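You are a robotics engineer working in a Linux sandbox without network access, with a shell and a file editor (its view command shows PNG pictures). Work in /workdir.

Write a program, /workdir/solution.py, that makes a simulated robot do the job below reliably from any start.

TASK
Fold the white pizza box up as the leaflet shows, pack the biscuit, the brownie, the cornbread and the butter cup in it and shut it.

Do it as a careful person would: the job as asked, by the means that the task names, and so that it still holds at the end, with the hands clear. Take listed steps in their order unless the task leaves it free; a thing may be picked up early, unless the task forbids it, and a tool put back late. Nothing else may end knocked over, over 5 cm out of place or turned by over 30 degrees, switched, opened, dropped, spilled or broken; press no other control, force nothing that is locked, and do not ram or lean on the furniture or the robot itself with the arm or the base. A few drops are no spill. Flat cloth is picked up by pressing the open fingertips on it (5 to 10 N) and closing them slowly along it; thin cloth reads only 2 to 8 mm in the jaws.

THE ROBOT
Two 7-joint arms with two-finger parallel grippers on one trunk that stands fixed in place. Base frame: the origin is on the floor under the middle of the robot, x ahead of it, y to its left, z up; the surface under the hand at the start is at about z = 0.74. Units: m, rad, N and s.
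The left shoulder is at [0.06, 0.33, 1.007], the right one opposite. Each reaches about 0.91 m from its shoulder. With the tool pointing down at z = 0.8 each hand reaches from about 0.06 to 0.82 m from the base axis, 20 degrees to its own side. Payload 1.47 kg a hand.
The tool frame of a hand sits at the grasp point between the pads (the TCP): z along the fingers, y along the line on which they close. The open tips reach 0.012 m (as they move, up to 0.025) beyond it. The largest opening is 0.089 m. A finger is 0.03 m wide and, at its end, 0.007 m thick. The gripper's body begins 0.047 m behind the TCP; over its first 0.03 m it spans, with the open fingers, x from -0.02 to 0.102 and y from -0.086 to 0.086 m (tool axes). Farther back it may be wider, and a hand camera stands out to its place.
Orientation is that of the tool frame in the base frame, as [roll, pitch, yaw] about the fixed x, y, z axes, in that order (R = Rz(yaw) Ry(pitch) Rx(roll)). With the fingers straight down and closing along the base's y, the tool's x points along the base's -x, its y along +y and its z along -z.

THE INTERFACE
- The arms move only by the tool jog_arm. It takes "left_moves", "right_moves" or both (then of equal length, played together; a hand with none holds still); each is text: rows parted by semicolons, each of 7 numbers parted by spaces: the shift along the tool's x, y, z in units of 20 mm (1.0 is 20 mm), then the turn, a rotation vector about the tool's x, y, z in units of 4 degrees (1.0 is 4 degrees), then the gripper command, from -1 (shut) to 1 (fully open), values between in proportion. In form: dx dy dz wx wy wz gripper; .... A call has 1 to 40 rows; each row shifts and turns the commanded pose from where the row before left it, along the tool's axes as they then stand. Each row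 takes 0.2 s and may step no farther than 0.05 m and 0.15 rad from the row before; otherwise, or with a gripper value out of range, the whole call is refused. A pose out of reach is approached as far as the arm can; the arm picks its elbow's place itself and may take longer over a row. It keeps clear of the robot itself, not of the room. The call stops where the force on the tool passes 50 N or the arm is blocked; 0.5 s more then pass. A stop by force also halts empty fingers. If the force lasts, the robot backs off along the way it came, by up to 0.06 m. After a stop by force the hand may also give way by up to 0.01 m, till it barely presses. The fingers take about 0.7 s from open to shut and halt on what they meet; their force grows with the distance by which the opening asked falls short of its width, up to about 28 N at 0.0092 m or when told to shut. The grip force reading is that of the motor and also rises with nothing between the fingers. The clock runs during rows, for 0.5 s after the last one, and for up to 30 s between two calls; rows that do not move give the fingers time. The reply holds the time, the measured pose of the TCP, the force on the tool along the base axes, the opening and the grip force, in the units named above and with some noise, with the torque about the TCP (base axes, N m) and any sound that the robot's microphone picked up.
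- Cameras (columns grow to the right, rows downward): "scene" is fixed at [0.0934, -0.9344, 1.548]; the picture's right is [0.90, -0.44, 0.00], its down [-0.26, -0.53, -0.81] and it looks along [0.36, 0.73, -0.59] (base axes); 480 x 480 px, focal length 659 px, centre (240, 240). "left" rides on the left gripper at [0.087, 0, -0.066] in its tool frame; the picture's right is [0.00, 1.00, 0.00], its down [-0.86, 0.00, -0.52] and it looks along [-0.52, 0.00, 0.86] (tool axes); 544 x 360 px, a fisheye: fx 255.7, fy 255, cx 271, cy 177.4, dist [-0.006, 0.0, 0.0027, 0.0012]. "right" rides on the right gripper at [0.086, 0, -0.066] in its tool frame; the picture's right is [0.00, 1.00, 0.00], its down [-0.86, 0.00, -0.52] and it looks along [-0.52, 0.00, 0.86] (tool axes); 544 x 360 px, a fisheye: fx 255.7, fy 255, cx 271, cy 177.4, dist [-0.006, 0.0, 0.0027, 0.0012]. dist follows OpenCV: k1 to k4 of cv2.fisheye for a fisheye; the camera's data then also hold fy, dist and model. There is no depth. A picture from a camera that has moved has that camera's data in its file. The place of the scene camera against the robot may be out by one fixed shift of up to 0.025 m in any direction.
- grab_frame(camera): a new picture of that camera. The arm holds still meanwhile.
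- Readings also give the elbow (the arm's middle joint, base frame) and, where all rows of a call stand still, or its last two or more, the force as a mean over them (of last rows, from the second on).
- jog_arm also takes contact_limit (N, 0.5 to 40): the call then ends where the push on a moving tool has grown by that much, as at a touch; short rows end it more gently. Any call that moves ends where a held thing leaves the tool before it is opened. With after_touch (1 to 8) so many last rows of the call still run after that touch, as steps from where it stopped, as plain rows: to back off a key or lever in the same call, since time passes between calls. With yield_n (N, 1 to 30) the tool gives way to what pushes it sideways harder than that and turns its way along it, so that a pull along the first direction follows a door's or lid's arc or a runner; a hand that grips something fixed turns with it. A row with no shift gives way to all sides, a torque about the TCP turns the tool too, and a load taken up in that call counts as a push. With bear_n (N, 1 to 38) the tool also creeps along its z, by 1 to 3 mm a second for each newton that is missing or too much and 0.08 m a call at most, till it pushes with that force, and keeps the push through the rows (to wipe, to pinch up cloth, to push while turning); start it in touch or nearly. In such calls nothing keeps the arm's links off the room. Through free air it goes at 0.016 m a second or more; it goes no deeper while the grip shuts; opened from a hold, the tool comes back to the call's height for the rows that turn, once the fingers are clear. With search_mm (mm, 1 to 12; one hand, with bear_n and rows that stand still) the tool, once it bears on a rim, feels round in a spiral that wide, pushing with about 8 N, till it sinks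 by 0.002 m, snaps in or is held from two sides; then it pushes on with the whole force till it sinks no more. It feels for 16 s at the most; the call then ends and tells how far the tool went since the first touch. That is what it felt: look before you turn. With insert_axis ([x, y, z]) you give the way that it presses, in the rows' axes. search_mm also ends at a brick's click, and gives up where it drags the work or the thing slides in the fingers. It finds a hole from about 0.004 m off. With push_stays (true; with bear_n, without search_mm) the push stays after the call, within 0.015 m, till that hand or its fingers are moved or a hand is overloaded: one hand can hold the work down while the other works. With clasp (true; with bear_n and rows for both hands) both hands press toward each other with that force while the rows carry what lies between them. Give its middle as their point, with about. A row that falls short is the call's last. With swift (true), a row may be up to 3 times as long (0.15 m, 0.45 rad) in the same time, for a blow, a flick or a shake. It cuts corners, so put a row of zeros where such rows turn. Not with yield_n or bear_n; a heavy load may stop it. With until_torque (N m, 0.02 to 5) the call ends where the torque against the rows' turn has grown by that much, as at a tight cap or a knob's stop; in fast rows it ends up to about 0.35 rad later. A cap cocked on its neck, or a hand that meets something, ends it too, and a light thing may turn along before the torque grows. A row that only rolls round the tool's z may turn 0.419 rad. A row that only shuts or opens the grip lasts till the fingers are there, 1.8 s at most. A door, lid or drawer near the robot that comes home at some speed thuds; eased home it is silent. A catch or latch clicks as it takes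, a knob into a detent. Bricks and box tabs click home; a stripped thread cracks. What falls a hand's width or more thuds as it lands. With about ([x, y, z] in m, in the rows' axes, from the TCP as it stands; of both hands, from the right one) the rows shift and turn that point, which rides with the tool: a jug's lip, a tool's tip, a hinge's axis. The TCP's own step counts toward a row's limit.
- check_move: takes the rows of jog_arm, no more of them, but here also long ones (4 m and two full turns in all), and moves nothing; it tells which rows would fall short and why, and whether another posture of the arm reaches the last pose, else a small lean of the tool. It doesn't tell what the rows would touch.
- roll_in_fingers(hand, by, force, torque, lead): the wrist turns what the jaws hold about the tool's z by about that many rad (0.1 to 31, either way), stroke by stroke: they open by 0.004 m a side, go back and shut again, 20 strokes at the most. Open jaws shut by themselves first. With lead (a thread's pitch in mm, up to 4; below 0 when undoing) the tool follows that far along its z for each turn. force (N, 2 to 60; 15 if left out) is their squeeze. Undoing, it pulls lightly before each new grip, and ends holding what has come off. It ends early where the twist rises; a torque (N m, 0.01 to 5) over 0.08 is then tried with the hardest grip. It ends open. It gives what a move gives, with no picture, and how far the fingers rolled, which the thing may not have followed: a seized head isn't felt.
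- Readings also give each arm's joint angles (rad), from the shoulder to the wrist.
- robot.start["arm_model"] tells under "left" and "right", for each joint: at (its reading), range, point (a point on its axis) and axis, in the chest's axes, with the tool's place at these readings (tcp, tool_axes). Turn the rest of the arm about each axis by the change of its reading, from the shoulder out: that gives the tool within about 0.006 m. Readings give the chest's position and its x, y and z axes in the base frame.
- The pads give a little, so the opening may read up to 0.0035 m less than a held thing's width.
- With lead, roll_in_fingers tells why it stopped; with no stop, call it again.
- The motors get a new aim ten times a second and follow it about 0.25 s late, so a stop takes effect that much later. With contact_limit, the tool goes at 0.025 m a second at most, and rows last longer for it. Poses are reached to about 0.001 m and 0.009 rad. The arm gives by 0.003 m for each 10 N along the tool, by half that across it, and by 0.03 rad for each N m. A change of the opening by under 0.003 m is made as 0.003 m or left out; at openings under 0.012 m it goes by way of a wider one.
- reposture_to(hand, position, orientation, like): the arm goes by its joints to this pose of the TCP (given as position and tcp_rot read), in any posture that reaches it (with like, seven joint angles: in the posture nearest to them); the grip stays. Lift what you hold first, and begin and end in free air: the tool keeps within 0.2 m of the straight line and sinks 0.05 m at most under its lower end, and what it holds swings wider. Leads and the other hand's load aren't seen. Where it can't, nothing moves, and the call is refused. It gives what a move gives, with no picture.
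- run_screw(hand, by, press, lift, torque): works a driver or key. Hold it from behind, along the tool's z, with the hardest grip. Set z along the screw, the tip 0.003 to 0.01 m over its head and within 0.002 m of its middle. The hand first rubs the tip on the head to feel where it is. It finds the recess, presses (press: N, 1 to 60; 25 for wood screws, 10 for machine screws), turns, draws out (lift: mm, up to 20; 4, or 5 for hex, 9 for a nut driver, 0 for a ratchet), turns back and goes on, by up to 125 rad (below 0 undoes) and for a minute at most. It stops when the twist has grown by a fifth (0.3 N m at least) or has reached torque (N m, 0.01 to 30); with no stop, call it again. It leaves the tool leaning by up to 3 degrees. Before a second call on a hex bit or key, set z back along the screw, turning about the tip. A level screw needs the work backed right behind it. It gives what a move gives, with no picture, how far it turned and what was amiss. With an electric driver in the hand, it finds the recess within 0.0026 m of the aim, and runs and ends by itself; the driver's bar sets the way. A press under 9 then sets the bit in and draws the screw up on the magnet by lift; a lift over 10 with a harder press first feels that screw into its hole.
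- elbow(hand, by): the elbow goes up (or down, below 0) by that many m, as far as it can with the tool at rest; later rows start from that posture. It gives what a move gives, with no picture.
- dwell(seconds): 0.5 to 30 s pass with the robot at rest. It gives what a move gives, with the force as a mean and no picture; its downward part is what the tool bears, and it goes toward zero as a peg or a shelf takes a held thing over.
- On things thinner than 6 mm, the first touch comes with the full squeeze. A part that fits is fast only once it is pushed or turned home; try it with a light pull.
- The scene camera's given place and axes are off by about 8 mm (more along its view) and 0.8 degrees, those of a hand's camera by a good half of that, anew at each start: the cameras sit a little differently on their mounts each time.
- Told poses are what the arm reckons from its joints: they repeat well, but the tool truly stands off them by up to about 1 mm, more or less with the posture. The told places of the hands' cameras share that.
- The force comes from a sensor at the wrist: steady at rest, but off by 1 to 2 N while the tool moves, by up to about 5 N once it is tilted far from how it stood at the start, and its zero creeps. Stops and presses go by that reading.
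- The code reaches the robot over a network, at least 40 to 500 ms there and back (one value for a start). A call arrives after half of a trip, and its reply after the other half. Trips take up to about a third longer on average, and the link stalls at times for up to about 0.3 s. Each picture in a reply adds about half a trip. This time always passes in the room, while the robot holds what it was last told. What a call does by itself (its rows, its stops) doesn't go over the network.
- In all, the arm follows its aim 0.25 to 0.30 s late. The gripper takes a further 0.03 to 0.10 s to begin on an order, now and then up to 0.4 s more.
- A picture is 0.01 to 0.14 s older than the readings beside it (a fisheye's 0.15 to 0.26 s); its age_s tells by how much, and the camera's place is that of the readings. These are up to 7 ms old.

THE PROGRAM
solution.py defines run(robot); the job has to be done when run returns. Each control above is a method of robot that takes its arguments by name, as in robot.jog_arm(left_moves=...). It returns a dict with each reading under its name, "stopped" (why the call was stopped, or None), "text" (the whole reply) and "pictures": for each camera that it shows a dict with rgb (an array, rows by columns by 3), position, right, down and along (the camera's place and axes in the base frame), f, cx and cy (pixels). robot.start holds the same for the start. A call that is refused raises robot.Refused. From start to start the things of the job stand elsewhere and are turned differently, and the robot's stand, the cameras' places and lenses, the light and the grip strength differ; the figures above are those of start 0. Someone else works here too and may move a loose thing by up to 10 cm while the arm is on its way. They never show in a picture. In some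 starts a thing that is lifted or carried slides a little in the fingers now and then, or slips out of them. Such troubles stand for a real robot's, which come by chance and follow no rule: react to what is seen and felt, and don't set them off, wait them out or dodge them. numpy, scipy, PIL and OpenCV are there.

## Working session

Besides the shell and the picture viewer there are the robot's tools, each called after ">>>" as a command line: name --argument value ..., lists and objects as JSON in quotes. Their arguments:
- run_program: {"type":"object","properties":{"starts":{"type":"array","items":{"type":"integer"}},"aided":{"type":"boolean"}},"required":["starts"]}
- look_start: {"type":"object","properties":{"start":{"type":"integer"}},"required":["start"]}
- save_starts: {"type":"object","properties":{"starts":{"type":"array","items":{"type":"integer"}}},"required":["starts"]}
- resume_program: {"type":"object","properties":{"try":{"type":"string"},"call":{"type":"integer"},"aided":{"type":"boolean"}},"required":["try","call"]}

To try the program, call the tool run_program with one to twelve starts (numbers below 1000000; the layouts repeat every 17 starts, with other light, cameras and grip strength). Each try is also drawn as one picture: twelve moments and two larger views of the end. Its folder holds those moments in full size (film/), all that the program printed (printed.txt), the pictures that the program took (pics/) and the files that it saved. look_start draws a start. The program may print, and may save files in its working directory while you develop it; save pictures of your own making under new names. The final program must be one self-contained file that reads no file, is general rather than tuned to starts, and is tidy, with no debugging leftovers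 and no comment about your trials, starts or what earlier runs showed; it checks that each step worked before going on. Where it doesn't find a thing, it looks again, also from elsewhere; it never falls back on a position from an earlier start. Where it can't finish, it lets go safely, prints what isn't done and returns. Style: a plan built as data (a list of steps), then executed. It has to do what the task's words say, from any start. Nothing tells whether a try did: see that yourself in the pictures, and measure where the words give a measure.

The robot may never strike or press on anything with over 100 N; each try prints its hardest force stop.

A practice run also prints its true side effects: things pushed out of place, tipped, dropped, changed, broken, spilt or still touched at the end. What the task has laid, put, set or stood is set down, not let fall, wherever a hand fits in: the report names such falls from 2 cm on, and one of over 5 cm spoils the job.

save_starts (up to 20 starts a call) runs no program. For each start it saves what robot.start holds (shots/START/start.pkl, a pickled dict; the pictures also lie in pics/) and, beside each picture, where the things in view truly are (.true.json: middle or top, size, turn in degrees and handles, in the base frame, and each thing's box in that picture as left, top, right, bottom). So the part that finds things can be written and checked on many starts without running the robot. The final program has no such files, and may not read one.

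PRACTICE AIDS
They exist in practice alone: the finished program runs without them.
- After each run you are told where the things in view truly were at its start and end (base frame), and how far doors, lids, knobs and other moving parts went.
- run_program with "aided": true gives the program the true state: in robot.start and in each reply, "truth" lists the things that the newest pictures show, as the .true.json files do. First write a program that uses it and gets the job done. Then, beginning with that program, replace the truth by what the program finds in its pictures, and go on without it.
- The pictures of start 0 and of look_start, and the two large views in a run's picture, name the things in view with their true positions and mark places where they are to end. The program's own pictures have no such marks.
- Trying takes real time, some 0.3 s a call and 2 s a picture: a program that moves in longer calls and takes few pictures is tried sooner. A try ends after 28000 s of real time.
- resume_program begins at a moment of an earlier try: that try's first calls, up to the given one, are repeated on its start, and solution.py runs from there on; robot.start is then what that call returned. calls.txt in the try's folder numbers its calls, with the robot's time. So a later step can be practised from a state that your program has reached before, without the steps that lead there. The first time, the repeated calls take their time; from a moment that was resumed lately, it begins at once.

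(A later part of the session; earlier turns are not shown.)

```bash
cd /workdir && cat src/c_see.py src/c2_things.py
```

```text
# ------------------------------------------------------------------------------------------ seeing

MOUNT_SPREAD = np.array([4, 4, 5, 0.45, 0.45, 0.45, 1])


class View:
    """One picture of a hand's camera.

    mount tells how the camera truly sits: its shift, its turn and by how many pixels bright things
    bleed over their edges.
    """

    def __init__(self, picture, mount):
        self.picture, self.mount = picture, mount
        axes = np.column_stack([picture[name] for name in ("right", "down", "along")])
        self.axes = Rotation.from_matrix(axes).as_matrix()
        self.eye = 1000 * np.array(picture["position"])
        rgb = cv2.GaussianBlur(np.asarray(picture["rgb"], np.float32), (0, 0), 0.7)
        self.light = np.log(rgb[..., :2].mean(2) + 12)
        tints = -np.diff(np.log(rgb + 8))
        self.tints = tints - np.percentile(tints[(rgb.min(2) > 40) & (rgb.max(2) < 250)], 15, axis=0)

    def project(self, points):
        lens = self.picture
        points = (points - self.eye) @ self.axes - self.mount[:3]
        turn = Rotation.from_rotvec(np.radians(self.mount[3:6])).as_matrix()
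        x, y, z = np.moveaxis(points @ turn, -1, 0)
        radius = np.hypot(x, y) + 1e-9
        angle = np.arctan2(radius, z)
        scale = angle * np.polyval([*lens["dist"][::-1], 1], angle ** 2) / radius
        return np.stack([lens["cx"] + lens["f"] * x * scale, lens["cy"] + lens["fy"] * y * scale], -1)

    def light_at(self, pixels, order=0):
        return map_coordinates(self.light, [pixels[..., 1], pixels[..., 0]], order=order, cval=np.nan)

    def tint_at(self, pixels):
        """How much redder and yellower than the grey table these pixels are."""
        rows, columns = np.clip(np.round(pixels[:, ::-1]), 0, np.subtract(self.light.shape, 1)).T
        return self.tints[rows.astype(int), columns.astype(int)]

    def contrast(self, inside, outside):
        """From -1 to 1, how clearly each inside point is brighter than its outside one."""
        step = self.light_at(self.project(inside)) - self.light_at(self.project(outside))
        return np.nan_to_num(np.tanh(step / 0.15))

    def find_edges(self, edges, place, reach):
        """The steps from bright to dark near these edge points: if found, where, and their normals."""
        points, along, off = edges
        pixels = self.project(placed(points, place))
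        normals = unit(self.project(placed(points + along, place)) - pixels)[:, ::-1] * [1, -1]
        outward = self.project(placed(points + off, place)) - pixels
        normals *= np.sign((outward * normals).sum(1, keepdims=True))
        offsets = np.arange(-reach - 0.75, reach + 0.76, 0.25)
        light = np.exp(self.light_at(pixels[:, None] + normals[:, None] * offsets[:, None], 1))
        steps = np.nan_to_num((light[:, :-6] - light[:, 6:]) / light.mean(1, keepdims=True))
        offsets, top = offsets[3:-3], steps.max(1)
        peak = offsets[steps.argmax(1)]
        weights = np.maximum(steps - 0.6 * top[:, None], 1e-9) * (abs(offsets - peak[:, None]) < 2)
        middle = weights @ offsets / weights.sum(1)
        return (top > 0.04) & (abs(peak) < reach), pixels + normals * middle[:, None], normals


def search(outlines, places, gap):
    """The place at which the outlines (view, points, way off the edge) show best, and how well."""
    scores = np.concatenate([
        np.hstack([view.contrast(placed(points - gap * off, some), placed(points + gap * off, some))
                   for view, points, off in outlines]).mean(1)
        for some in np.array_split(places, len(places) // 4000 + 1)])
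    return places[scores.argmax()], scores.max()


class Box:
    """What is known of the box: its place on the table and the angle of each crease."""

    def __init__(self):
        self.place = np.zeros(3)
        self.folds = {}

    def outline(self, view, every):
        eye = local(view.eye, self.place) if self.folds else 1e4 * Z
        points, _, off = box_edges(self.folds, eye)[:, on_outline(self.folds, eye)][:, ::every]
        return view, points, off

    def search_widely(self, views, middle, reach):
        outlines = [self.outline(view, 3) for view in views]
        self.place, _ = search(outlines, grid(middle, reach, (12, 12, 3)), 11)
        return self.search_nearby(views, (18, 18, 5))

    def search_nearby(self, views, reach):
        outlines = [self.outline(view, 2) for view in views]
        self.place, score = search(outlines, grid(self.place, reach, (3, 3, 0.8)), 3.5)
        return score

    def search_fold(self, views, name, angles):
        def score(angle):
            self.folds[name] = angle
            outlines = [self.outline(view, 1) for view in views]
            return search(outlines, self.place[None], 4)[1] * sum(len(line[1]) for line in outlines)

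        self.folds[name] = max(angles, key=score)

    def fit(self, views, creases=(), mounts=()):
        """Fit the place, these creases and these camera mounts to the outline in the views.

        Returns how many points of the outline lie on an edge in the pictures.
        """
        first = np.concatenate([self.place, [self.folds.get(name, 0) for name in creases], *mounts])
        spread = np.concatenate([[10, 10, 4], [8] * len(creases), *[MOUNT_SPREAD for _ in mounts]])

        def misses(change, matches):
            values = first + change * spread
            self.place = values[:3]
            self.folds.update(zip(creases, values[3:]))
            for mount, part in zip(mounts, values[3 + len(creases):].reshape(-1, 7)):
                mount[:] = part
            parts = []
            for view, chosen, pixels, normals in matches:
                points = box_edges(self.folds, local(view.eye, self.place))[0, chosen]
                miss = (view.project(placed(points, self.place)) - pixels) * normals
                parts.append(miss.sum(1) + view.mount[6])
            return np.concatenate([0.5 * change, *parts])

        change = np.zeros(len(first))
        for reach in 6, 3, 2:
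            matches = []
            for view in views:
                eye = local(view.eye, self.place)
                chosen = np.flatnonzero(on_outline(self.folds, eye))
                edges = box_edges(self.folds, eye)[:, chosen]
                found, pixels, normals = view.find_edges(edges, self.place, reach)
                matches.append((view, chosen[found], pixels[found], normals[found]))
            change = least_squares(misses, change, args=(matches,), loss="cauchy",
                                   f_scale=reach / 4, ftol=1e-4).x
            left = misses(change, matches)[len(change):]
        return int((abs(left) < 0.8).sum())


class Food(NamedTuple):
    name: str
    top: np.ndarray     # the outline of its top face; the jaws close along its y
    period: int         # it may be gripped again after a turn by this much
    tint: tuple         # how much redder and yellower than the table its middle is
    edge_tint: tuple    # the weights of these two that make its edge stand out
    opening: float      # the opening at which the pads begin to bear on it
    grip: float         # the force that is enough to carry it


def oblong(length, width, z):
    return lattice((-length / 2, -width / 2, z), (length / 2, width / 2, z), 10)


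BISCUIT = Food("biscuit", circle(26, 20), 15, (0.42, 0.83), (0, 1), 53.2, 1.0)
BROWNIE = Food("brownie", oblong(57, 41, 22), 180, (0.32, 0.16), (3.6, -2.2), 39.0, 1.0)
CORNBREAD = Food("cornbread", oblong(51, 51, 24), 90, (0.40, 0.85), (0, 1), 50.4, 1.5)
BUTTER_CUP = Food("butter cup", circle(24, 21), 15, (0.07, 0.15), (0, 1), 47.0, 0.8)
FOODS = BISCUIT, BROWNIE, CORNBREAD, BUTTER_CUP
LEAFLET = lattice((0, -210, 0), (0, 210, 265), 15) @ np.array([X, Y, (0.73, 0, 1)])


def ground_point(view, pixel, height):
    """Roughly where the ray through this pixel comes down to this height over the table."""
    offset = (pixel - [view.picture["cx"], view.picture["cy"]]) / view.picture["f"]
    angle = np.linalg.norm(offset)
    ray = view.axes @ [*offset * np.sinc(angle / np.pi), np.cos(angle)]
    return view.eye + ray * (TABLE + height - view.eye[2]) / min(ray[2], -0.01)


def fit_food(view, food, contour, guess):
    """The place at which the food would show this contour, and by how many mm the two differ."""
    directions = circle(1, 0)[:, :2].T
    extents = (contour @ directions).max(0)
    scale = np.linalg.norm(guess - view.eye) / view.picture["f"]

    def misses(values):
        place, side_seen, blur = values[:3], values[3], values[4]
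        shape = np.vstack([food.top, food.top * [1, 1, 1 - side_seen]])
        return ((view.project(placed(shape, place)) @ directions).max(0) + blur - extents) * scale

    bounds = [-np.inf] * 3 + [0, -1.2], [np.inf] * 3 + [0.1 if food is BUTTER_CUP else 1, 0.8]
    best = min((least_squares(misses, [*guess[:2], yaw, 0.05, 0], bounds=bounds, ftol=1e-3,
                              x_scale=[1, 1, 3, 0.1, 1])
                for yaw in range(0, food.period, 45)), key=lambda fit: fit.cost)
    return np.sqrt(np.mean(best.fun ** 2)), best.x[:3]


def find_food(view, food, around, radius):
    """The food's place, if the view shows it within the radius round a point."""
    found = []
    for level in 0.22, 0.35, 0.48, 0.62:
        mask = (view.tints @ food.edge_tint > level).astype(np.uint8)
        for contour in cv2.findContours(mask, cv2.RETR_LIST, cv2.CHAIN_APPROX_NONE)[0]:
            if not 30 < len(contour) < 900 or cv2.contourArea(contour, oriented=True) > 0:
                continue
            contour = contour[:, 0]
            middle = (contour.min(0) + contour.max(0)) / 2
            guess = ground_point(view, middle, 18)
            inner, outer = (view.tint_at(middle + k * (contour - middle)) for k in (0.5, 1.4))
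            if (np.linalg.norm(guess[:2] - around[:2]) < radius
                    and (abs(np.median(inner, 0) - food.tint) < (0.2, 0.33)).all()
                    and np.percentile(outer[:, 1], 30) < 0.19):
                found.append(fit_food(view, food, contour, guess))
    miss, place = min(found, key=first, default=(np.inf, None))
    DBG[:] = sorted(found, key=first)
    return place if miss < 1.6 else None


def find_leaflet(views, box_place):
    """The place of the middle of the leaflet's foot, if these views show it beyond the box."""
    foot, sides = LEAFLET[:, 2] == 0, (abs(LEAFLET[:, 1]) == 210) & (LEAFLET[:, 2] < 170)
    off = np.where(foot[:, None], -X, np.sign(LEAFLET) * Y)
    outlines = [(view, LEAFLET[foot ^ sides], off[foot ^ sides]) for view in views]
    middle = box_place[0] + 300, box_place[1], 0
    place, _ = search(outlines, grid(middle, (160, 260, 28), (12, 14, 3.5)), 12)
    place, score = search(outlines, grid(place, (15, 20, 4), (3, 4, 1)), 6)
    DBG[:] = [score]
    return place if score > 0.25 else None


def find_clutter(view, box_place):
    """Points over whatever coloured things stand beyond the lid's end of the blank."""
    points = placed(lattice((-300, -560, 12), (250, -340, 12), 12), (*box_place[:2], 0))
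    pixels = view.project(points)
    points = points[np.isfinite(view.light_at(pixels)) & (view.tint_at(pixels)[:, 1] > 0.5)]
    return np.vstack([points + height * Z for height in (-10, 10, 30, 45)])
```

```bash
cd /workdir && cat src/d_arm.py
```

```text
# ---------------------------------------------------------------------------------------- the arms

JOINT_STIFFNESS = np.array([900, 800, 700, 750, 350, 350, 300])
FULL_OPENING = 88.8
WRIST_RANGE = 250, 622


class Pose(NamedTuple):
    """A hand's pose in the box's frame; a turn or opening that is left out stays as it is.

    tip is the point midway between the fingertips, push the force that they should exert there.
    """
    tip: np.ndarray
    turn: Optional[np.ndarray] = None
    opening: Optional[float] = None
    push: Optional[np.ndarray] = None

    def moved(self, shift):
        return self._replace(tip=self.tip + shift)


def down(azimuth, lean=0, toward=0):
    """Fingers down with the camera out at this azimuth, and the wrist leaning toward another."""
    return rot(rot(Z, toward) @ Y, lean) @ rot(Z, azimuth) @ np.diag([1.0, -1, -1])


def tip_length(opening):
    """How far the fingertips stand beyond the TCP; they swing on an arc."""
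    return np.sqrt(55.0 ** 2 - (opening / 2 - 9) ** 2) - 30.04


def hand_points(opening):
    """Points that fill the fingers, knuckles, body, camera and wrist, from the fingertips."""
    half, knuckle = opening / 2, 49 + 0.42 * opening
    blocks = [((-32, -52, -71), (32, 52, -170), 22), ((70, -20, -73), (102, 20, -110), 20),
              ((-62, -20, -105), (85, 20, -150), 30), ((-48, -48, -175), (48, 48, -300), 48)]
    for side in -1, 1:
        blocks += [((-15, side * half, 0), (15, side * (half + 7), -8), 8),
                   ((-15, side * half, -12), (15, side * (half + 13), -52), 13),
                   ((-15, side * half, -58), (15, side * knuckle, -80), 15)]
    return np.vstack([lattice(*block) for block in blocks])


class Arm:
    """One arm: where it was last sent, what it feels and how to move it."""

    def __init__(self, rig, name, side):
        self.rig, self.name, self.side = rig, name, side
        self.model = rig.readings["arm_model"][name]
        self.shoulder = point(60, 330 * side, 1007)
        self.mount = np.zeros(7)
        self.opening = min(self.width, FULL_OPENING)
        self.pressing = self.pinching = self.load = None
        self.settle()

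    def reading(self, name):
        return np.array(self.rig.readings[f"{self.name}_{name}"], float)

    @property
    def width(self):
        return 1000 * self.reading("gripper_width")

    @property
    def force(self):
        return self.reading("wrist_force") @ self.rig.axes

    @property
    def measured(self):
        turn = Rotation.from_euler("xyz", self.reading("tcp_rot")).as_matrix()
        return 1000 * self.reading("position"), turn

    def pose_of(self, position, turn):
        tip = local(position + turn[:, 2] * tip_length(self.opening), self.rig.box.place)
        return Pose(tip, self.rig.axes.T @ turn, self.opening)

    @property
    def pose(self):
        return self.pose_of(*self.sent)

    @property
    def tip(self):
        """Where the fingertips are measured to be."""
        return self.pose_of(*self.measured).tip

    def settle(self):
        """Count further moves from the measured pose."""
        self.sent = self.measured
        self.aim = self.sent[1]

    def bearing(self, tip):
        """How far this place is from the shoulder's axis, and in which direction."""
        way = (tip - local(self.shoulder, self.rig.box.place))[:2]
        return np.linalg.norm(way), heading(way)

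    def strain(self, pose, place):
        """By how much this pose is out of the wrist's easy range, with the box at this place or these."""
        ends = placed(pose.tip - np.outer([269, 270], pose.turn[:, 2]), place)
        way, axis = self.shoulder - ends[..., 0, :], ends[..., 1, :] - ends[..., 0, :]
        along = (way * axis).sum(-1)
        stretch = np.hypot(along, np.sqrt((way * way).sum(-1) - along ** 2) - 76)
        return abs(stretch - np.clip(stretch, *WRIST_RANGE))

    def give(self, push):
        """The shift and turn (base frame) by which the aim must lead the hand to push so hard."""
        model = self.model
        turn, shift, pivots, axes = np.eye(3), np.zeros(3), [], []
        for pivot, axis, angle in zip(np.array(model["point"]), unit(np.array(model["axis"])),
                                      self.reading("joint angles") - model["at"]):
            pivots.append(turn @ pivot + shift)
            axes.append(turn @ axis)
            joint = rot(axis, np.degrees(angle))
            turn, shift = turn @ joint, shift + turn @ (pivot - joint @ pivot)
        tip = model["tcp"] + np.array(model["tool_axes"][2]) * tip_length(self.opening) / 1000
        levers = np.cross(axes, turn @ tip + shift - pivots)
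        angles = levers @ self.rig.axes @ push / JOINT_STIFFNESS
        return 1000 * angles @ levers, Rotation.from_rotvec(angles @ axes).as_matrix()

    def rows(self, way, step=30, swing=7.5, count=None):
        """The TCP's poses and the openings, row by row, along these poses."""
        (position, turn), opening, rows = self.sent, self.opening, []
        for pose in way:
            self.aim = self.aim if pose.turn is None else self.rig.axes @ pose.turn
            opening = opening if pose.opening is None else pose.opening
            lead, tilt = (0, np.eye(3)) if pose.push is None else self.give(pose.push)
            new_turn = tilt @ self.aim
            tip = placed(pose.tip, self.rig.box.place)[0] + lead
            shift = tip - new_turn[:, 2] * tip_length(opening) - position
            spin = Rotation.from_matrix(turn.T @ new_turn).as_rotvec()
            parts = count or int(max(np.linalg.norm(shift) / step,
                                     np.degrees(np.linalg.norm(spin)) / swing)) + 1
            rows += [(position + shift * k, turn @ Rotation.from_rotvec(spin * k).as_matrix(), opening)
                     for k in np.arange(1, parts + 1) / parts]
            position, turn = position + shift, new_turn
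        return rows

    def words(self, rows):
        lines = []
        for position, turn, self.opening in rows:
            shift = (position - self.sent[0]) @ self.sent[1]
            spin = np.degrees(Rotation.from_matrix(self.sent[1].T @ turn).as_rotvec())
            numbers = *shift / 20, *spin / 4, 2 * self.opening / FULL_OPENING - 1
            lines.append(" ".join(f"{number:.5f}" for number in numbers))
            self.sent = position, turn
        return ";".join(lines)

    def move(self, *way, step=30, swing=7.5, **options):
        return self.rig.play({self: self.rows(way, step, swing)}, **options)

    def stay(self, rows, **options):
        return self.rig.play({self: [(*self.sent, self.opening)] * rows}, **options)

    def touches(self, pose, limit=4, step=5):
        """Feel toward this pose, and tell whether something was met."""
        return bool(self.move(pose, step=step, contact_limit=limit)["stopped"])

    def ease_to(self, pose):
        if self.touches(pose):
            raise Failed(f"the {self.name} hand met something on its way")

    def travel(self, pose, height):
        """Rise to this height, cross over with the wrist turning the way it can, and come down."""
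        now = self.pose
        ends = []
        for tip, turn, *_ in now, pose:
            axis = np.cross(turn[:, 2], Z) + 1e-12
            lean = unit(axis) * np.arccos(np.clip(-turn[2, 2], -1, 1))
            outward = self.bearing(tip - 250 * turn[:, 2])[1]
            azimuth = heading(Rotation.from_rotvec(-lean).apply(turn[:, 0]))
            ends.append([*tip[:2], max(tip[2], height), *lean, outward + wrap(azimuth - outward)])
        way = [Pose(row[:3], Rotation.from_rotvec(row[3:6]).as_matrix() @ down(row[6]), pose.opening)
               for row in np.linspace(*ends, 5)]
        self.move(way[0]._replace(opening=None), *way[1:], pose)
        self.settle()

    def unwind(self, pose):
        """Go to this pose by the joints, into the posture with the elbow up and the wrist untwisted."""
        position, turn, _ = self.rows([pose])[-1]
        outward = heading(position - self.shoulder)
        roll = wrap(heading(turn[:, 0]) - outward)
        like = np.radians([-self.side * outward, 0, 0, 110, 0, 70, self.side * roll])
        self.rig.call("reposture_to", hand=self.name, position=list(position / 1000), like=list(like),
                      orientation=list(Rotation.from_matrix(turn).as_euler("xyz")))
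        self.settle()

    def look(self):
        reply = self.rig.call("grab_frame", camera=self.name)
        return View(reply["pictures"][self.name], self.mount)

    def press(self, pose, height):
        """Hold the box down on the table with the shut fingertips."""
        if self.pressing is pose:
            return
        self.release()
        self.travel(pose.moved(30 * Z), height)
        if not self.touches(pose.moved(-4 * Z), 3, 3) or self.tip[2] > 18:
            raise Failed("the floor of the box was not where it was seen")
        self.pressing = pose
        way = unit(self.give(-Z)[0] * [0.65, 0.65, 1]) @ self.sent[1]
        self.stay(10, bear_n=28, push_stays=True, insert_axis=list(way))

    def pinch(self, name, thickest=5):
        """Shut the jaws on the card that stands between them."""
        tip = self.pose.tip
        self.pinching = name
        self.move(Pose(tip, opening=thickest + 9))
        self.move(*[Pose(tip, opening=0)] * 4)
        if not 1.2 < self.width < thickest:
            raise Failed(f"the {name} is not between the fingers")

    def lost_load(self):
        """Whether the food that was gripped is now neither felt nor seen between the fingers."""
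        if not self.load or self.reading("grasp_force") > 0.5:
            return False
        food, pose = self.load
        view = self.look()
        top = (0.85 * food.top - [0, 0, pose.tip[2] + 2]) @ down(0) + [0, 0, tip_length(self.opening)]
        tints = view.tint_at(view.project(top @ self.measured[1].T + self.measured[0]))
        if self.reading("grasp_force") < 0.5 and np.mean(tints @ food.edge_tint > 0.45) < 0.3:
            self.load = None
        return not self.load

    def set_down(self, pose):
        """Carry the food to this pose, stand it there and draw the fingers back."""
        self.travel(pose.moved(10 * Z), pose.tip[2] + 68)
        if self.lost_load():
            raise Failed("the food slipped out of the fingers")
        self.move(pose, step=2.5)
        self.load = None
        opened = pose._replace(opening=self.opening + 9)
        self.move(opened, opened, opened)
        self.move(opened.moved(-25 * pose.turn[:, 2]), step=8)

    def release(self):
        """Put back what the hand carries, or stop pressing or pinching, and draw the fingers back."""
        if self.load:
            self.set_down(self.load[1])
        if self.pressing:
            self.pressing = None
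            self.settle()
            relief = self.give(max(self.force[2], 0) * Z)[0] @ self.rig.axes * [0.65, 0.65, 1]
            self.move(Pose(self.tip + relief), Pose(self.tip + relief + 15 * Z), step=4)
            self.settle()
        if self.pinching:
            self.pinching = None
            opened = self.pose._replace(opening=30)
            self.move(opened, opened)
            self.move(opened.moved(-55 * opened.turn[:, 2]), step=20)


class Rig:
    """The robot with its two arms, and what it knows of the things on the table."""

    def __init__(self, robot):
        self.robot = robot
        self.readings = dict(robot.start)
        self.box = Box()
        self.first_place = self.fixtures = self.free_spots = None
        self.foods = {}
        self.left, self.right = self.arms = Arm(self, "left", 1), Arm(self, "right", -1)

    @property
    def axes(self):
        return rot(Z, self.box.place[2])

    def call(self, control, **arguments):
        try:
            reply = getattr(self.robot, control)(**arguments)
        except self.robot.Refused as refusal:
            for arm in self.arms:
                arm.settle()
            raise Failed(f"{control} was refused: {refusal}") from refusal
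        self.readings.update(reply)
        return reply

    def wait(self, seconds):
        self.call("dwell", seconds=seconds)

    def play(self, rows, **options):
        """Play the rows of one arm or of both. Card that springs off a finger does not end them."""
        done, total = 0, min(len(some) for some in rows.values())
        while done < total:
            moves = {f"{arm.name}_moves": arm.words(some[done:done + 40]) for arm, some in rows.items()}
            reply = self.call("jog_arm", **moves, **options)
            short = "out of reach" in reply["text"]
            if not (reply["stopped"] or short):
                done += 40
                continue
            left_tool = "left the tool" in reply["text"]
            if left_tool and not any(arm.lost_load() for arm in rows):
                for arm in rows:
                    arm.sent = arm.measured
                done += int(re.search(r"in row (\d+)", reply["text"])[1]) - 1
                continue
            for arm in rows:
                arm.settle()
            if short or left_tool or "contact_limit" not in options:
                raise Failed(f"a move fell short: {reply['stopped'] or 'out of reach'}")
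            break
        return reply

    def move_both(self, left_way, right_way, count):
        self.play({self.left: self.left.rows(left_way, count=count),
                   self.right: self.right.rows(right_way, count=count)})

    def locate(self, *arms, loose=None):
        """Find the box anew from where these hands are; loose is a crease of unknown angle."""
        box, views = self.box, [arm.look() for arm in arms]
        place, folds = box.place, dict(box.folds)
        if loose:
            box.search_fold(views, loose, range(0, 110, 2))
        score = box.search_nearby(views, (12, 12, 4))
        if score < 0.25:
            score = box.search_widely(views, place, (120, 120, 45))
        count = box.fit(views, list(box.folds))
        LOG(self, views, place, folds, score, count)
        if score < 0.2 or count < 40:
            box.place, box.folds = place, folds
            raise Failed("the box is not to be seen")

    def obstacles(self, without=None, box=False):
        """The leaflet, the clutter, the foods and, if asked for, the box as a tree of points."""
        parts = [placed(food.top * [1, 1, k], place) for food in FOODS for k in (0.1, 1)
                 for place in [self.foods[food.name]] if food is not without]
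        if box:
            points = box_surface(self.box.folds)
            parts.append(placed(points[points[:, 2] > 5], self.box.place))
        return cKDTree(np.vstack([self.fixtures, *parts]))
```

```bash
cd /workdir && cat src/e_tray.py
```

```text
# ----------------------------------------------------------------------------------- looking round

def search_table(rig, foods):
    """Look for these foods from one place after another, till each has been seen."""
    missing = list(foods)
    for shift in (-60, 290), (-180, 260), (30, 330), (-80, 120), (-60, 420), (-200, 100), (40, 180):
        spot = point(*np.minimum(rig.first_place[:2] + shift, (620, 420)), TABLE + 190)
        rig.left.travel(Pose(local(spot, rig.box.place), rig.axes.T @ down(75), 0), 190)
        view = rig.left.look()
        for food in missing:
            rig.foods[food.name] = find_food(view, food, rig.first_place + 150 * Y, 520)
        missing = [food for food in missing if rig.foods[food.name] is None]
        if not missing:
            return
    raise Failed(f"the {missing[0].name} is not to be seen")


def survey(rig):
    """Find the blank, learn from it how the cameras sit, and find the leaflet and the foods."""
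    box, left, right = rig.box, rig.left, rig.right
    for spot in None, (520, -250), (500, 0), (620, -120):
        if spot:
            right.unwind(Pose(local(point(*spot, TABLE + 280), box.place), rig.axes.T @ down(0)))
        views = [left.look(), right.look()]
        if box.search_widely(views, (550, -130, 0), (220, 300, 60)) > 0.3:
            break
    else:
        raise Failed("the blank is not to be seen")
    x, y = min(box.place[0], 590), box.place[1]

    def over(dx, dy, z, azimuth):
        return Pose(local(point(x + dx, y + dy, TABLE + z), box.place), rig.axes.T @ down(azimuth), 0)

    left.move(Pose(local(point(400, 380, TABLE + 280), box.place), opening=0))
    right.move(Pose(right.pose.tip, opening=0))
    right.unwind(over(50, -110, 210, 10))
    views.append(right.look())
    right.travel(over(0, -230, 190, -80), 190)
    views.append(right.look())
    left.unwind(over(-50, 170, 190, 70))
    views.append(left.look())
    count = box.fit(views, mounts=[left.mount, right.mount])
    LOG(rig, views, box.place, {}, 0, count)
    if count < 600:
        raise Failed("the views of the blank do not agree")
    leaflet = find_leaflet(views, box.place)
    if leaflet is None:
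        raise Failed("the leaflet is not to be seen")
    rig.first_place = box.place
    rig.fixtures = np.vstack([placed(LEAFLET, leaflet), find_clutter(views[2], box.place)])
    search_table(rig, FOODS)
    on_table = np.array([box.place, *rig.foods.values()]) * [1, 1, 0]
    rig.free_spots = lattice(on_table.min(0), on_table.max(0), 30) + TABLE * Z


def crowding(obstacles, points, place, gap):
    """By how much these points of the box's frame come nearer to an obstacle than the gap."""
    distances = obstacles.query(placed(points, place), distance_upper_bound=gap)[0]
    return np.maximum(gap - distances.min(-1), 0)


def hand_at(pose):
    return pose.tip + hand_points(pose.opening) @ pose.turn.T


# -------------------------------------------------------------------------------- folding the tray

LEFT_PRESS = {NEAR: Pose(point(35, 35, 0), down(10, 30, 90), 0),
              FAR: Pose(point(-30, 20, 0), down(10, 30, 90), 0)}
RIGHT_PRESS = Pose(point(0, -28, 0), down(-10, 25, -100), 0)
SIDE_PINCH = Pose(point(-HALF_WIDTH, -10, 14), down(90, 20, -90), 45)
FRONT_SPOTS = -50, 50, 0


class Lift(NamedTuple):
    """How two fingertips raise the free edge of a flat panel.

    Both push the edge toward its crease. One rolls up and takes the edge along by friction, then
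    the other, still on the table, takes it over on its flank and carries it up the arc.
    """
    crease: np.ndarray
    inward: np.ndarray
    azimuth: float
    length: float
    opening: float
    push: float
    support: tuple
    top: float

    def edge(self, angle):
        return self.crease + self.length * (sin(angle) * Z - cos(angle) * self.inward)

    def pose(self, angle, finger, swivel, roll=0, flank=0, lean=0, push=0):
        across = np.cross(Z, self.inward)
        aside = finger * (self.opening / 2 + 3) * across
        turn = rot(across, -lean) @ rot(Z, swivel) @ rot(self.inward, roll)
        force = push * self.push * self.inward + np.interp(angle, *self.support) * Z
        tip = self.edge(angle) + aside - turn @ (15 * self.inward + aside + flank * Z)
        return Pose(tip, turn @ down(self.azimuth), self.opening, force if push else None)

    @property
    def start(self):
        return self.pose(0, 1, -5).moved(-7 * self.inward)

    def way(self, lean):
        first = np.degrees(6 / self.length)
        roll = np.degrees(5.4 / (self.opening + 6))
        way = [self.pose(first * k, 1, -5, roll * k, push=1) for k in (1 / 3, 2 / 3, 1)]
        way.append(self.pose(first, 1, 0, roll, push=1))
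        for angle in np.linspace(first, self.top, 13):
            way.append(self.pose(angle, -1, np.interp(angle / first, (2, 3), (5, 0)),
                                 np.interp(angle / first, (1, 2), (roll, 0)), 5.4,
                                 min(lean, (angle - first) * self.length / 39),
                                 np.interp(angle, (first, 15, 25, 45), (1, 1.25, 1.25, 0.8))))
        return way


def side_lift(side):
    return Lift(point(side * HALF_WIDTH, -25 + 5 * side, 0), -side * X, 0, WALL, 40, 9,
                ((0, 8, 15, 45), (-1.5, 1.5, 2.5, 1.5)), 45)


def front_lift(u):
    return Lift(point(u, HALF_DEPTH, 0), -Y, -90, 102 if u else 98.5, 20, 8.5,
                ((0, 5, 15, 45), (-1.5, 0.5, 1.5, 1)), 70)


def lift_edge(rig, arm, lift, lean):
    arm.travel(lift.start.moved(70 * Z), 90)
    rig.locate(*rig.arms)
    arm.move(lift.start.moved(32 * Z))
    arm.ease_to(lift.start.moved(5 * Z))
    table = max(arm.tip[2], -0.7) if arm.touches(lift.start.moved(-4 * Z), 2.5, 2.5) else 0.5
    offset = table * Z
    arm.move(lift.start.moved(offset + 0.5 * Z), lift.pose(0, 1, -5).moved(offset), step=3.5)
    for share in 0.6, 1, 1:
        arm.move(*[lift.pose(0, 1, -5, push=share).moved(offset)] * 3, step=3.5, swing=2.5)
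        missing = share * lift.push + arm.force @ lift.inward
        SAY("push", arm)
        offset = offset + np.clip(missing / 2.2, -3, 2.5) * lift.inward
    way = [pose.moved(offset) for pose in lift.way(lean)]
    for part in way[:3], way[3:5], way[5:8], way[8:11], way[11:]:
        arm.move(*part, step=3.5, swing=2.5)
        SAY("walk", arm)
    if -arm.force @ lift.inward < 0.8:
        raise Failed("the edge slipped off the fingers")


def side_pose(side, angle, lean, push=0):
    """The fingertips' leading corner on the outside of a side wall that stands at this angle."""
    lift = side_lift(side)
    along = sin(angle) * Z - cos(angle) * lift.inward
    outward = -sin(angle) * lift.inward - cos(angle) * Z
    turn = rot(np.cross(Z, lift.inward), -lean)
    touch = 47.5 * along - 5 * turn @ Z if angle < 90 - lean else 41 * along
    tip = lift.crease + HALF_CARD * (Z + outward) + touch - 15.3 * turn @ lift.inward
    opening = np.interp(angle, (45, 90), (lift.opening, 0)) if push else 0
    return Pose(tip, turn @ down(0), opening, -push * outward)


def fold_side(rig, side):
    right = rig.right
    right.release()
    right.travel(Pose(point(-40, -190, 110), down(0), 0), 110)
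    rig.left.press(LEFT_PRESS[side], 90)
    if side == FAR:
        right.travel(Pose(point(120, -140, 110), down(0), 40), 110)
    lean = np.clip((700 - right.bearing(side_lift(side).start.tip)[0]) / 5, 0, 15)
    lift_edge(rig, right, side_lift(side), lean)
    right.move(*[side_pose(side, angle, np.clip(120 - angle, 0, lean), 3)
                 for angle in np.linspace(55, 140, 10)])
    rig.box.folds["side", side] = 77
    rig.wait(6)
    SAY("peak", right)
    right.move(*[side_pose(side, angle, 0) for angle in (120, 100, 80, 62)])
    right.travel(Pose(point(110 * side, -150, 90), down(0), 0), 75)


def shift_box(rig, work):
    """Slide the box by its near wall to where the hands have reach and room for the coming work."""
    box, right = rig.box, rig.right
    places = grid(box.place + 20 * Y, (70, 60, 21), (10, 10, 3))
    places = places[(abs(places - rig.first_place - 20 * Y) <= (68, 65, 28)).all(1)]
    obstacles = rig.obstacles()
    edges = box_edges(box.folds, 1e4 * Z)[0, on_outline(box.folds, 1e4 * Z)][::2]
    effort = np.linalg.norm((places - box.place) * (1, 1, 4), axis=1)
    cost = 0.05 * effort + (effort > 1) + 3 * crowding(obstacles, edges, places, 14)
    for name, poses in work:
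        costs = []
        for pose in poses:
            points = hand_at(pose)
            costs.append(getattr(rig, name).strain(pose, places)
                         + 3 * crowding(obstacles, points[points[:, 2] < 115], places, 16))
        cost += np.min(costs, 0)
    goal = places[cost.argmin()]
    SAY(f"shift {goal - box.place} cost {cost.min():.0f} was {cost[effort.argmin()]:.0f}")
    if effort[cost.argmin()] < 1:
        return
    hold_near_side(rig)
    grip = right.pose
    box.place = goal
    right.move(grip, step=6, swing=1.5)
    SAY("shifted", right)
    right.release()


def clear_left(rig):
    rig.left.release()
    rig.left.travel(Pose(point(-30, 200, 110), down(45), 0), 110)


def hold_near_side(rig):
    if rig.right.pinching == "near side":
        return
    rig.right.release()
    clear_left(rig)
    rig.right.travel(SIDE_PINCH.moved(point(-7, 0, 60)), 80)
    rig.locate(*rig.arms)
    rig.right.ease_to(SIDE_PINCH.moved(point(-7, 0, 3)))
    rig.right.move(SIDE_PINCH._replace(opening=24), step=4)
    rig.right.pinch("near side")
    rig.box.folds["side", NEAR] = 85


def ear_pose(arm, side, end, angle, gap=0):
    """The shut fingers against the outside of an ear that stands at this angle."""
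    turn = down(60 * end)
    outward = side * cos(angle) * X + end * sin(angle) * Y
    along = end * cos(angle) * Y - side * sin(angle) * X
    thickness = np.max([(15, 6.3, 0), (8, 12.5, 0)] @ abs(outward @ turn))
    tip = point(side * HALF_WIDTH, end * 93, 10) + 38 * along + (HALF_CARD + thickness + gap) * outward
    distance, bearing = arm.bearing(tip)
    return Pose(tip, down(60 * end, max(0, distance - 690) / 4.3, bearing + 180), 0)


def fold_ear(rig, side, end, peak):
    if end == BACK:
        arm = rig.right
        rig.left.press(LEFT_PRESS[FAR], 90)
    else:
        arm = rig.left
        hold_floor(rig)
    start = ear_pose(arm, side, end, 0, 24)
    arm.travel(start.moved(65 * Z), 75)
    rig.locate(*rig.arms)
    arm.ease_to(start)
    arm.move(*[ear_pose(arm, side, end, angle) for angle in np.linspace(0, peak, 12)], step=14)
    rig.box.folds["ear", side, end] = 0.55 * peak
    rig.wait(2)
    SAY("ear", arm)
    way = [ear_pose(arm, side, end, angle) for angle in np.linspace(peak - 20, 40, 5)]
    arm.move(*way, way[-1].moved(65 * Z))


def hold_floor(rig):
    if not rig.right.pressing:
        clear_left(rig)
        rig.right.press(RIGHT_PRESS, 85)


def raise_front(rig):
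    left, obstacles = rig.left, rig.obstacles()
    hold_floor(rig)

    def cost(u):
        start = front_lift(u).start
        return left.strain(start, rig.box.place) + crowding(obstacles, hand_at(start), rig.box.place, 12)

    u = min(FRONT_SPOTS, key=cost)
    lift_edge(rig, left, front_lift(u), 15)
    left.move(*[Pose(point(u, HALF_DEPTH + 97 * cos(angle) + 14, 97 * sin(angle) - 14), down(-90, 10, 90))
                for angle in (75, 85, 93)])
    rig.box.folds["front"] = 47
    rig.wait(5)
    SAY("up", left)
    left.move(left.pose.moved(75 * Y))


ROLL_U = 10


def roll_pose(v, z, lean, opening=0, push=0, ease=0):
    """The left hand over the front wall with its inner finger here; ease leans it to the near side."""
    turn = rot(X, -lean)
    tip = point(ROLL_U, v, z) + turn @ point(0, opening / 2, 15 * sin(ease))
    return Pose(tip, turn @ down(0, ease, 180), opening, -push * Z)


def roll_front(rig):
    """Bend the front wall's upper half over the ears and down, and squeeze it against them."""
    left = rig.left
    hold_near_side(rig)
    ease = min(range(0, 17, 4), key=lambda e: left.strain(roll_pose(53, 16, 0, 44, 0, e), rig.box.place))

    def poses(*rows):
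        return [roll_pose(*row, ease=ease) for row in rows]

    left.travel(*poses((185, 100, 15)), 110)
    rig.locate(*rig.arms)
    left.move(*poses((190, 52, 15), (165, 55, 15), (145, 66, 15), (120, 78, 15), (97, 84, 15),
                     (82, 78, 20, 0, 3), (70, 68, 22, 0, 4), (64, 58, 22, 0, 5)), step=10)
    left.move(*poses((64, 50, 15, 0, 5)), step=4)
    rig.wait(3)
    SAY(f"level ease {ease}", left)
    left.move(*poses((66, 62, 20), (73, 72, 20)), step=6)
    left.move(*poses(*[(73, 72, 20, opening) for opening in (14, 24, 34, 44)]))
    left.move(*poses((67, 66, 25, 44, 2), (62, 56, 25, 44, 3), (59, 44, 22, 44, 5), (56, 34, 18, 44, 5)),
              step=3)
    SAY("b", left)
    if left.force[2] > 18:
        raise Failed("the inner wall jams on an ear")
    left.move(*poses((54, 24, 8, 44, 3), (53, 16, 0, 44, 3), (53, 7, 0, 44)), step=5)
    SAY("down", left)
    left.move(*poses((72, 6, 0, 26)))
    left.move(*poses((93, 4.5, 0)) * 5)
    left.pinching, width = "front wall", left.width
    SAY(f"shut {width:.1f}", left)
    rig.box.folds.update({"front": 90, "ledge": 85, "inner": 95, ("side", FAR): 88,
                          ("ear", NEAR, FRONT): 90, ("ear", FAR, FRONT): 90})
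    left.release()
    if width > 13:
        raise Failed("the inner wall did not come down")


def seat_tabs(rig):
    """Press on the rolled wall till its tabs click into the floor."""
    left = rig.left
    hold_near_side(rig)
    distance, bearing = left.bearing(point(ROLL_U, 91, 0))
    lean = max(0, distance - 685) / 4.3
    top = Pose(point(ROLL_U, 91, 52 + 15 * sin(lean)), down(0, lean, 180), 0)
    left.travel(top.moved(14 * Z), 66)
    if not left.touches(top.moved(-7 * Z), 4, 4):
        raise Failed("the front wall is not under the fingers")
    left.move(Pose(left.tip, push=-20 * Z), step=2)
    SAY("seat", left)
    left.move(top.moved(18 * Z))
```

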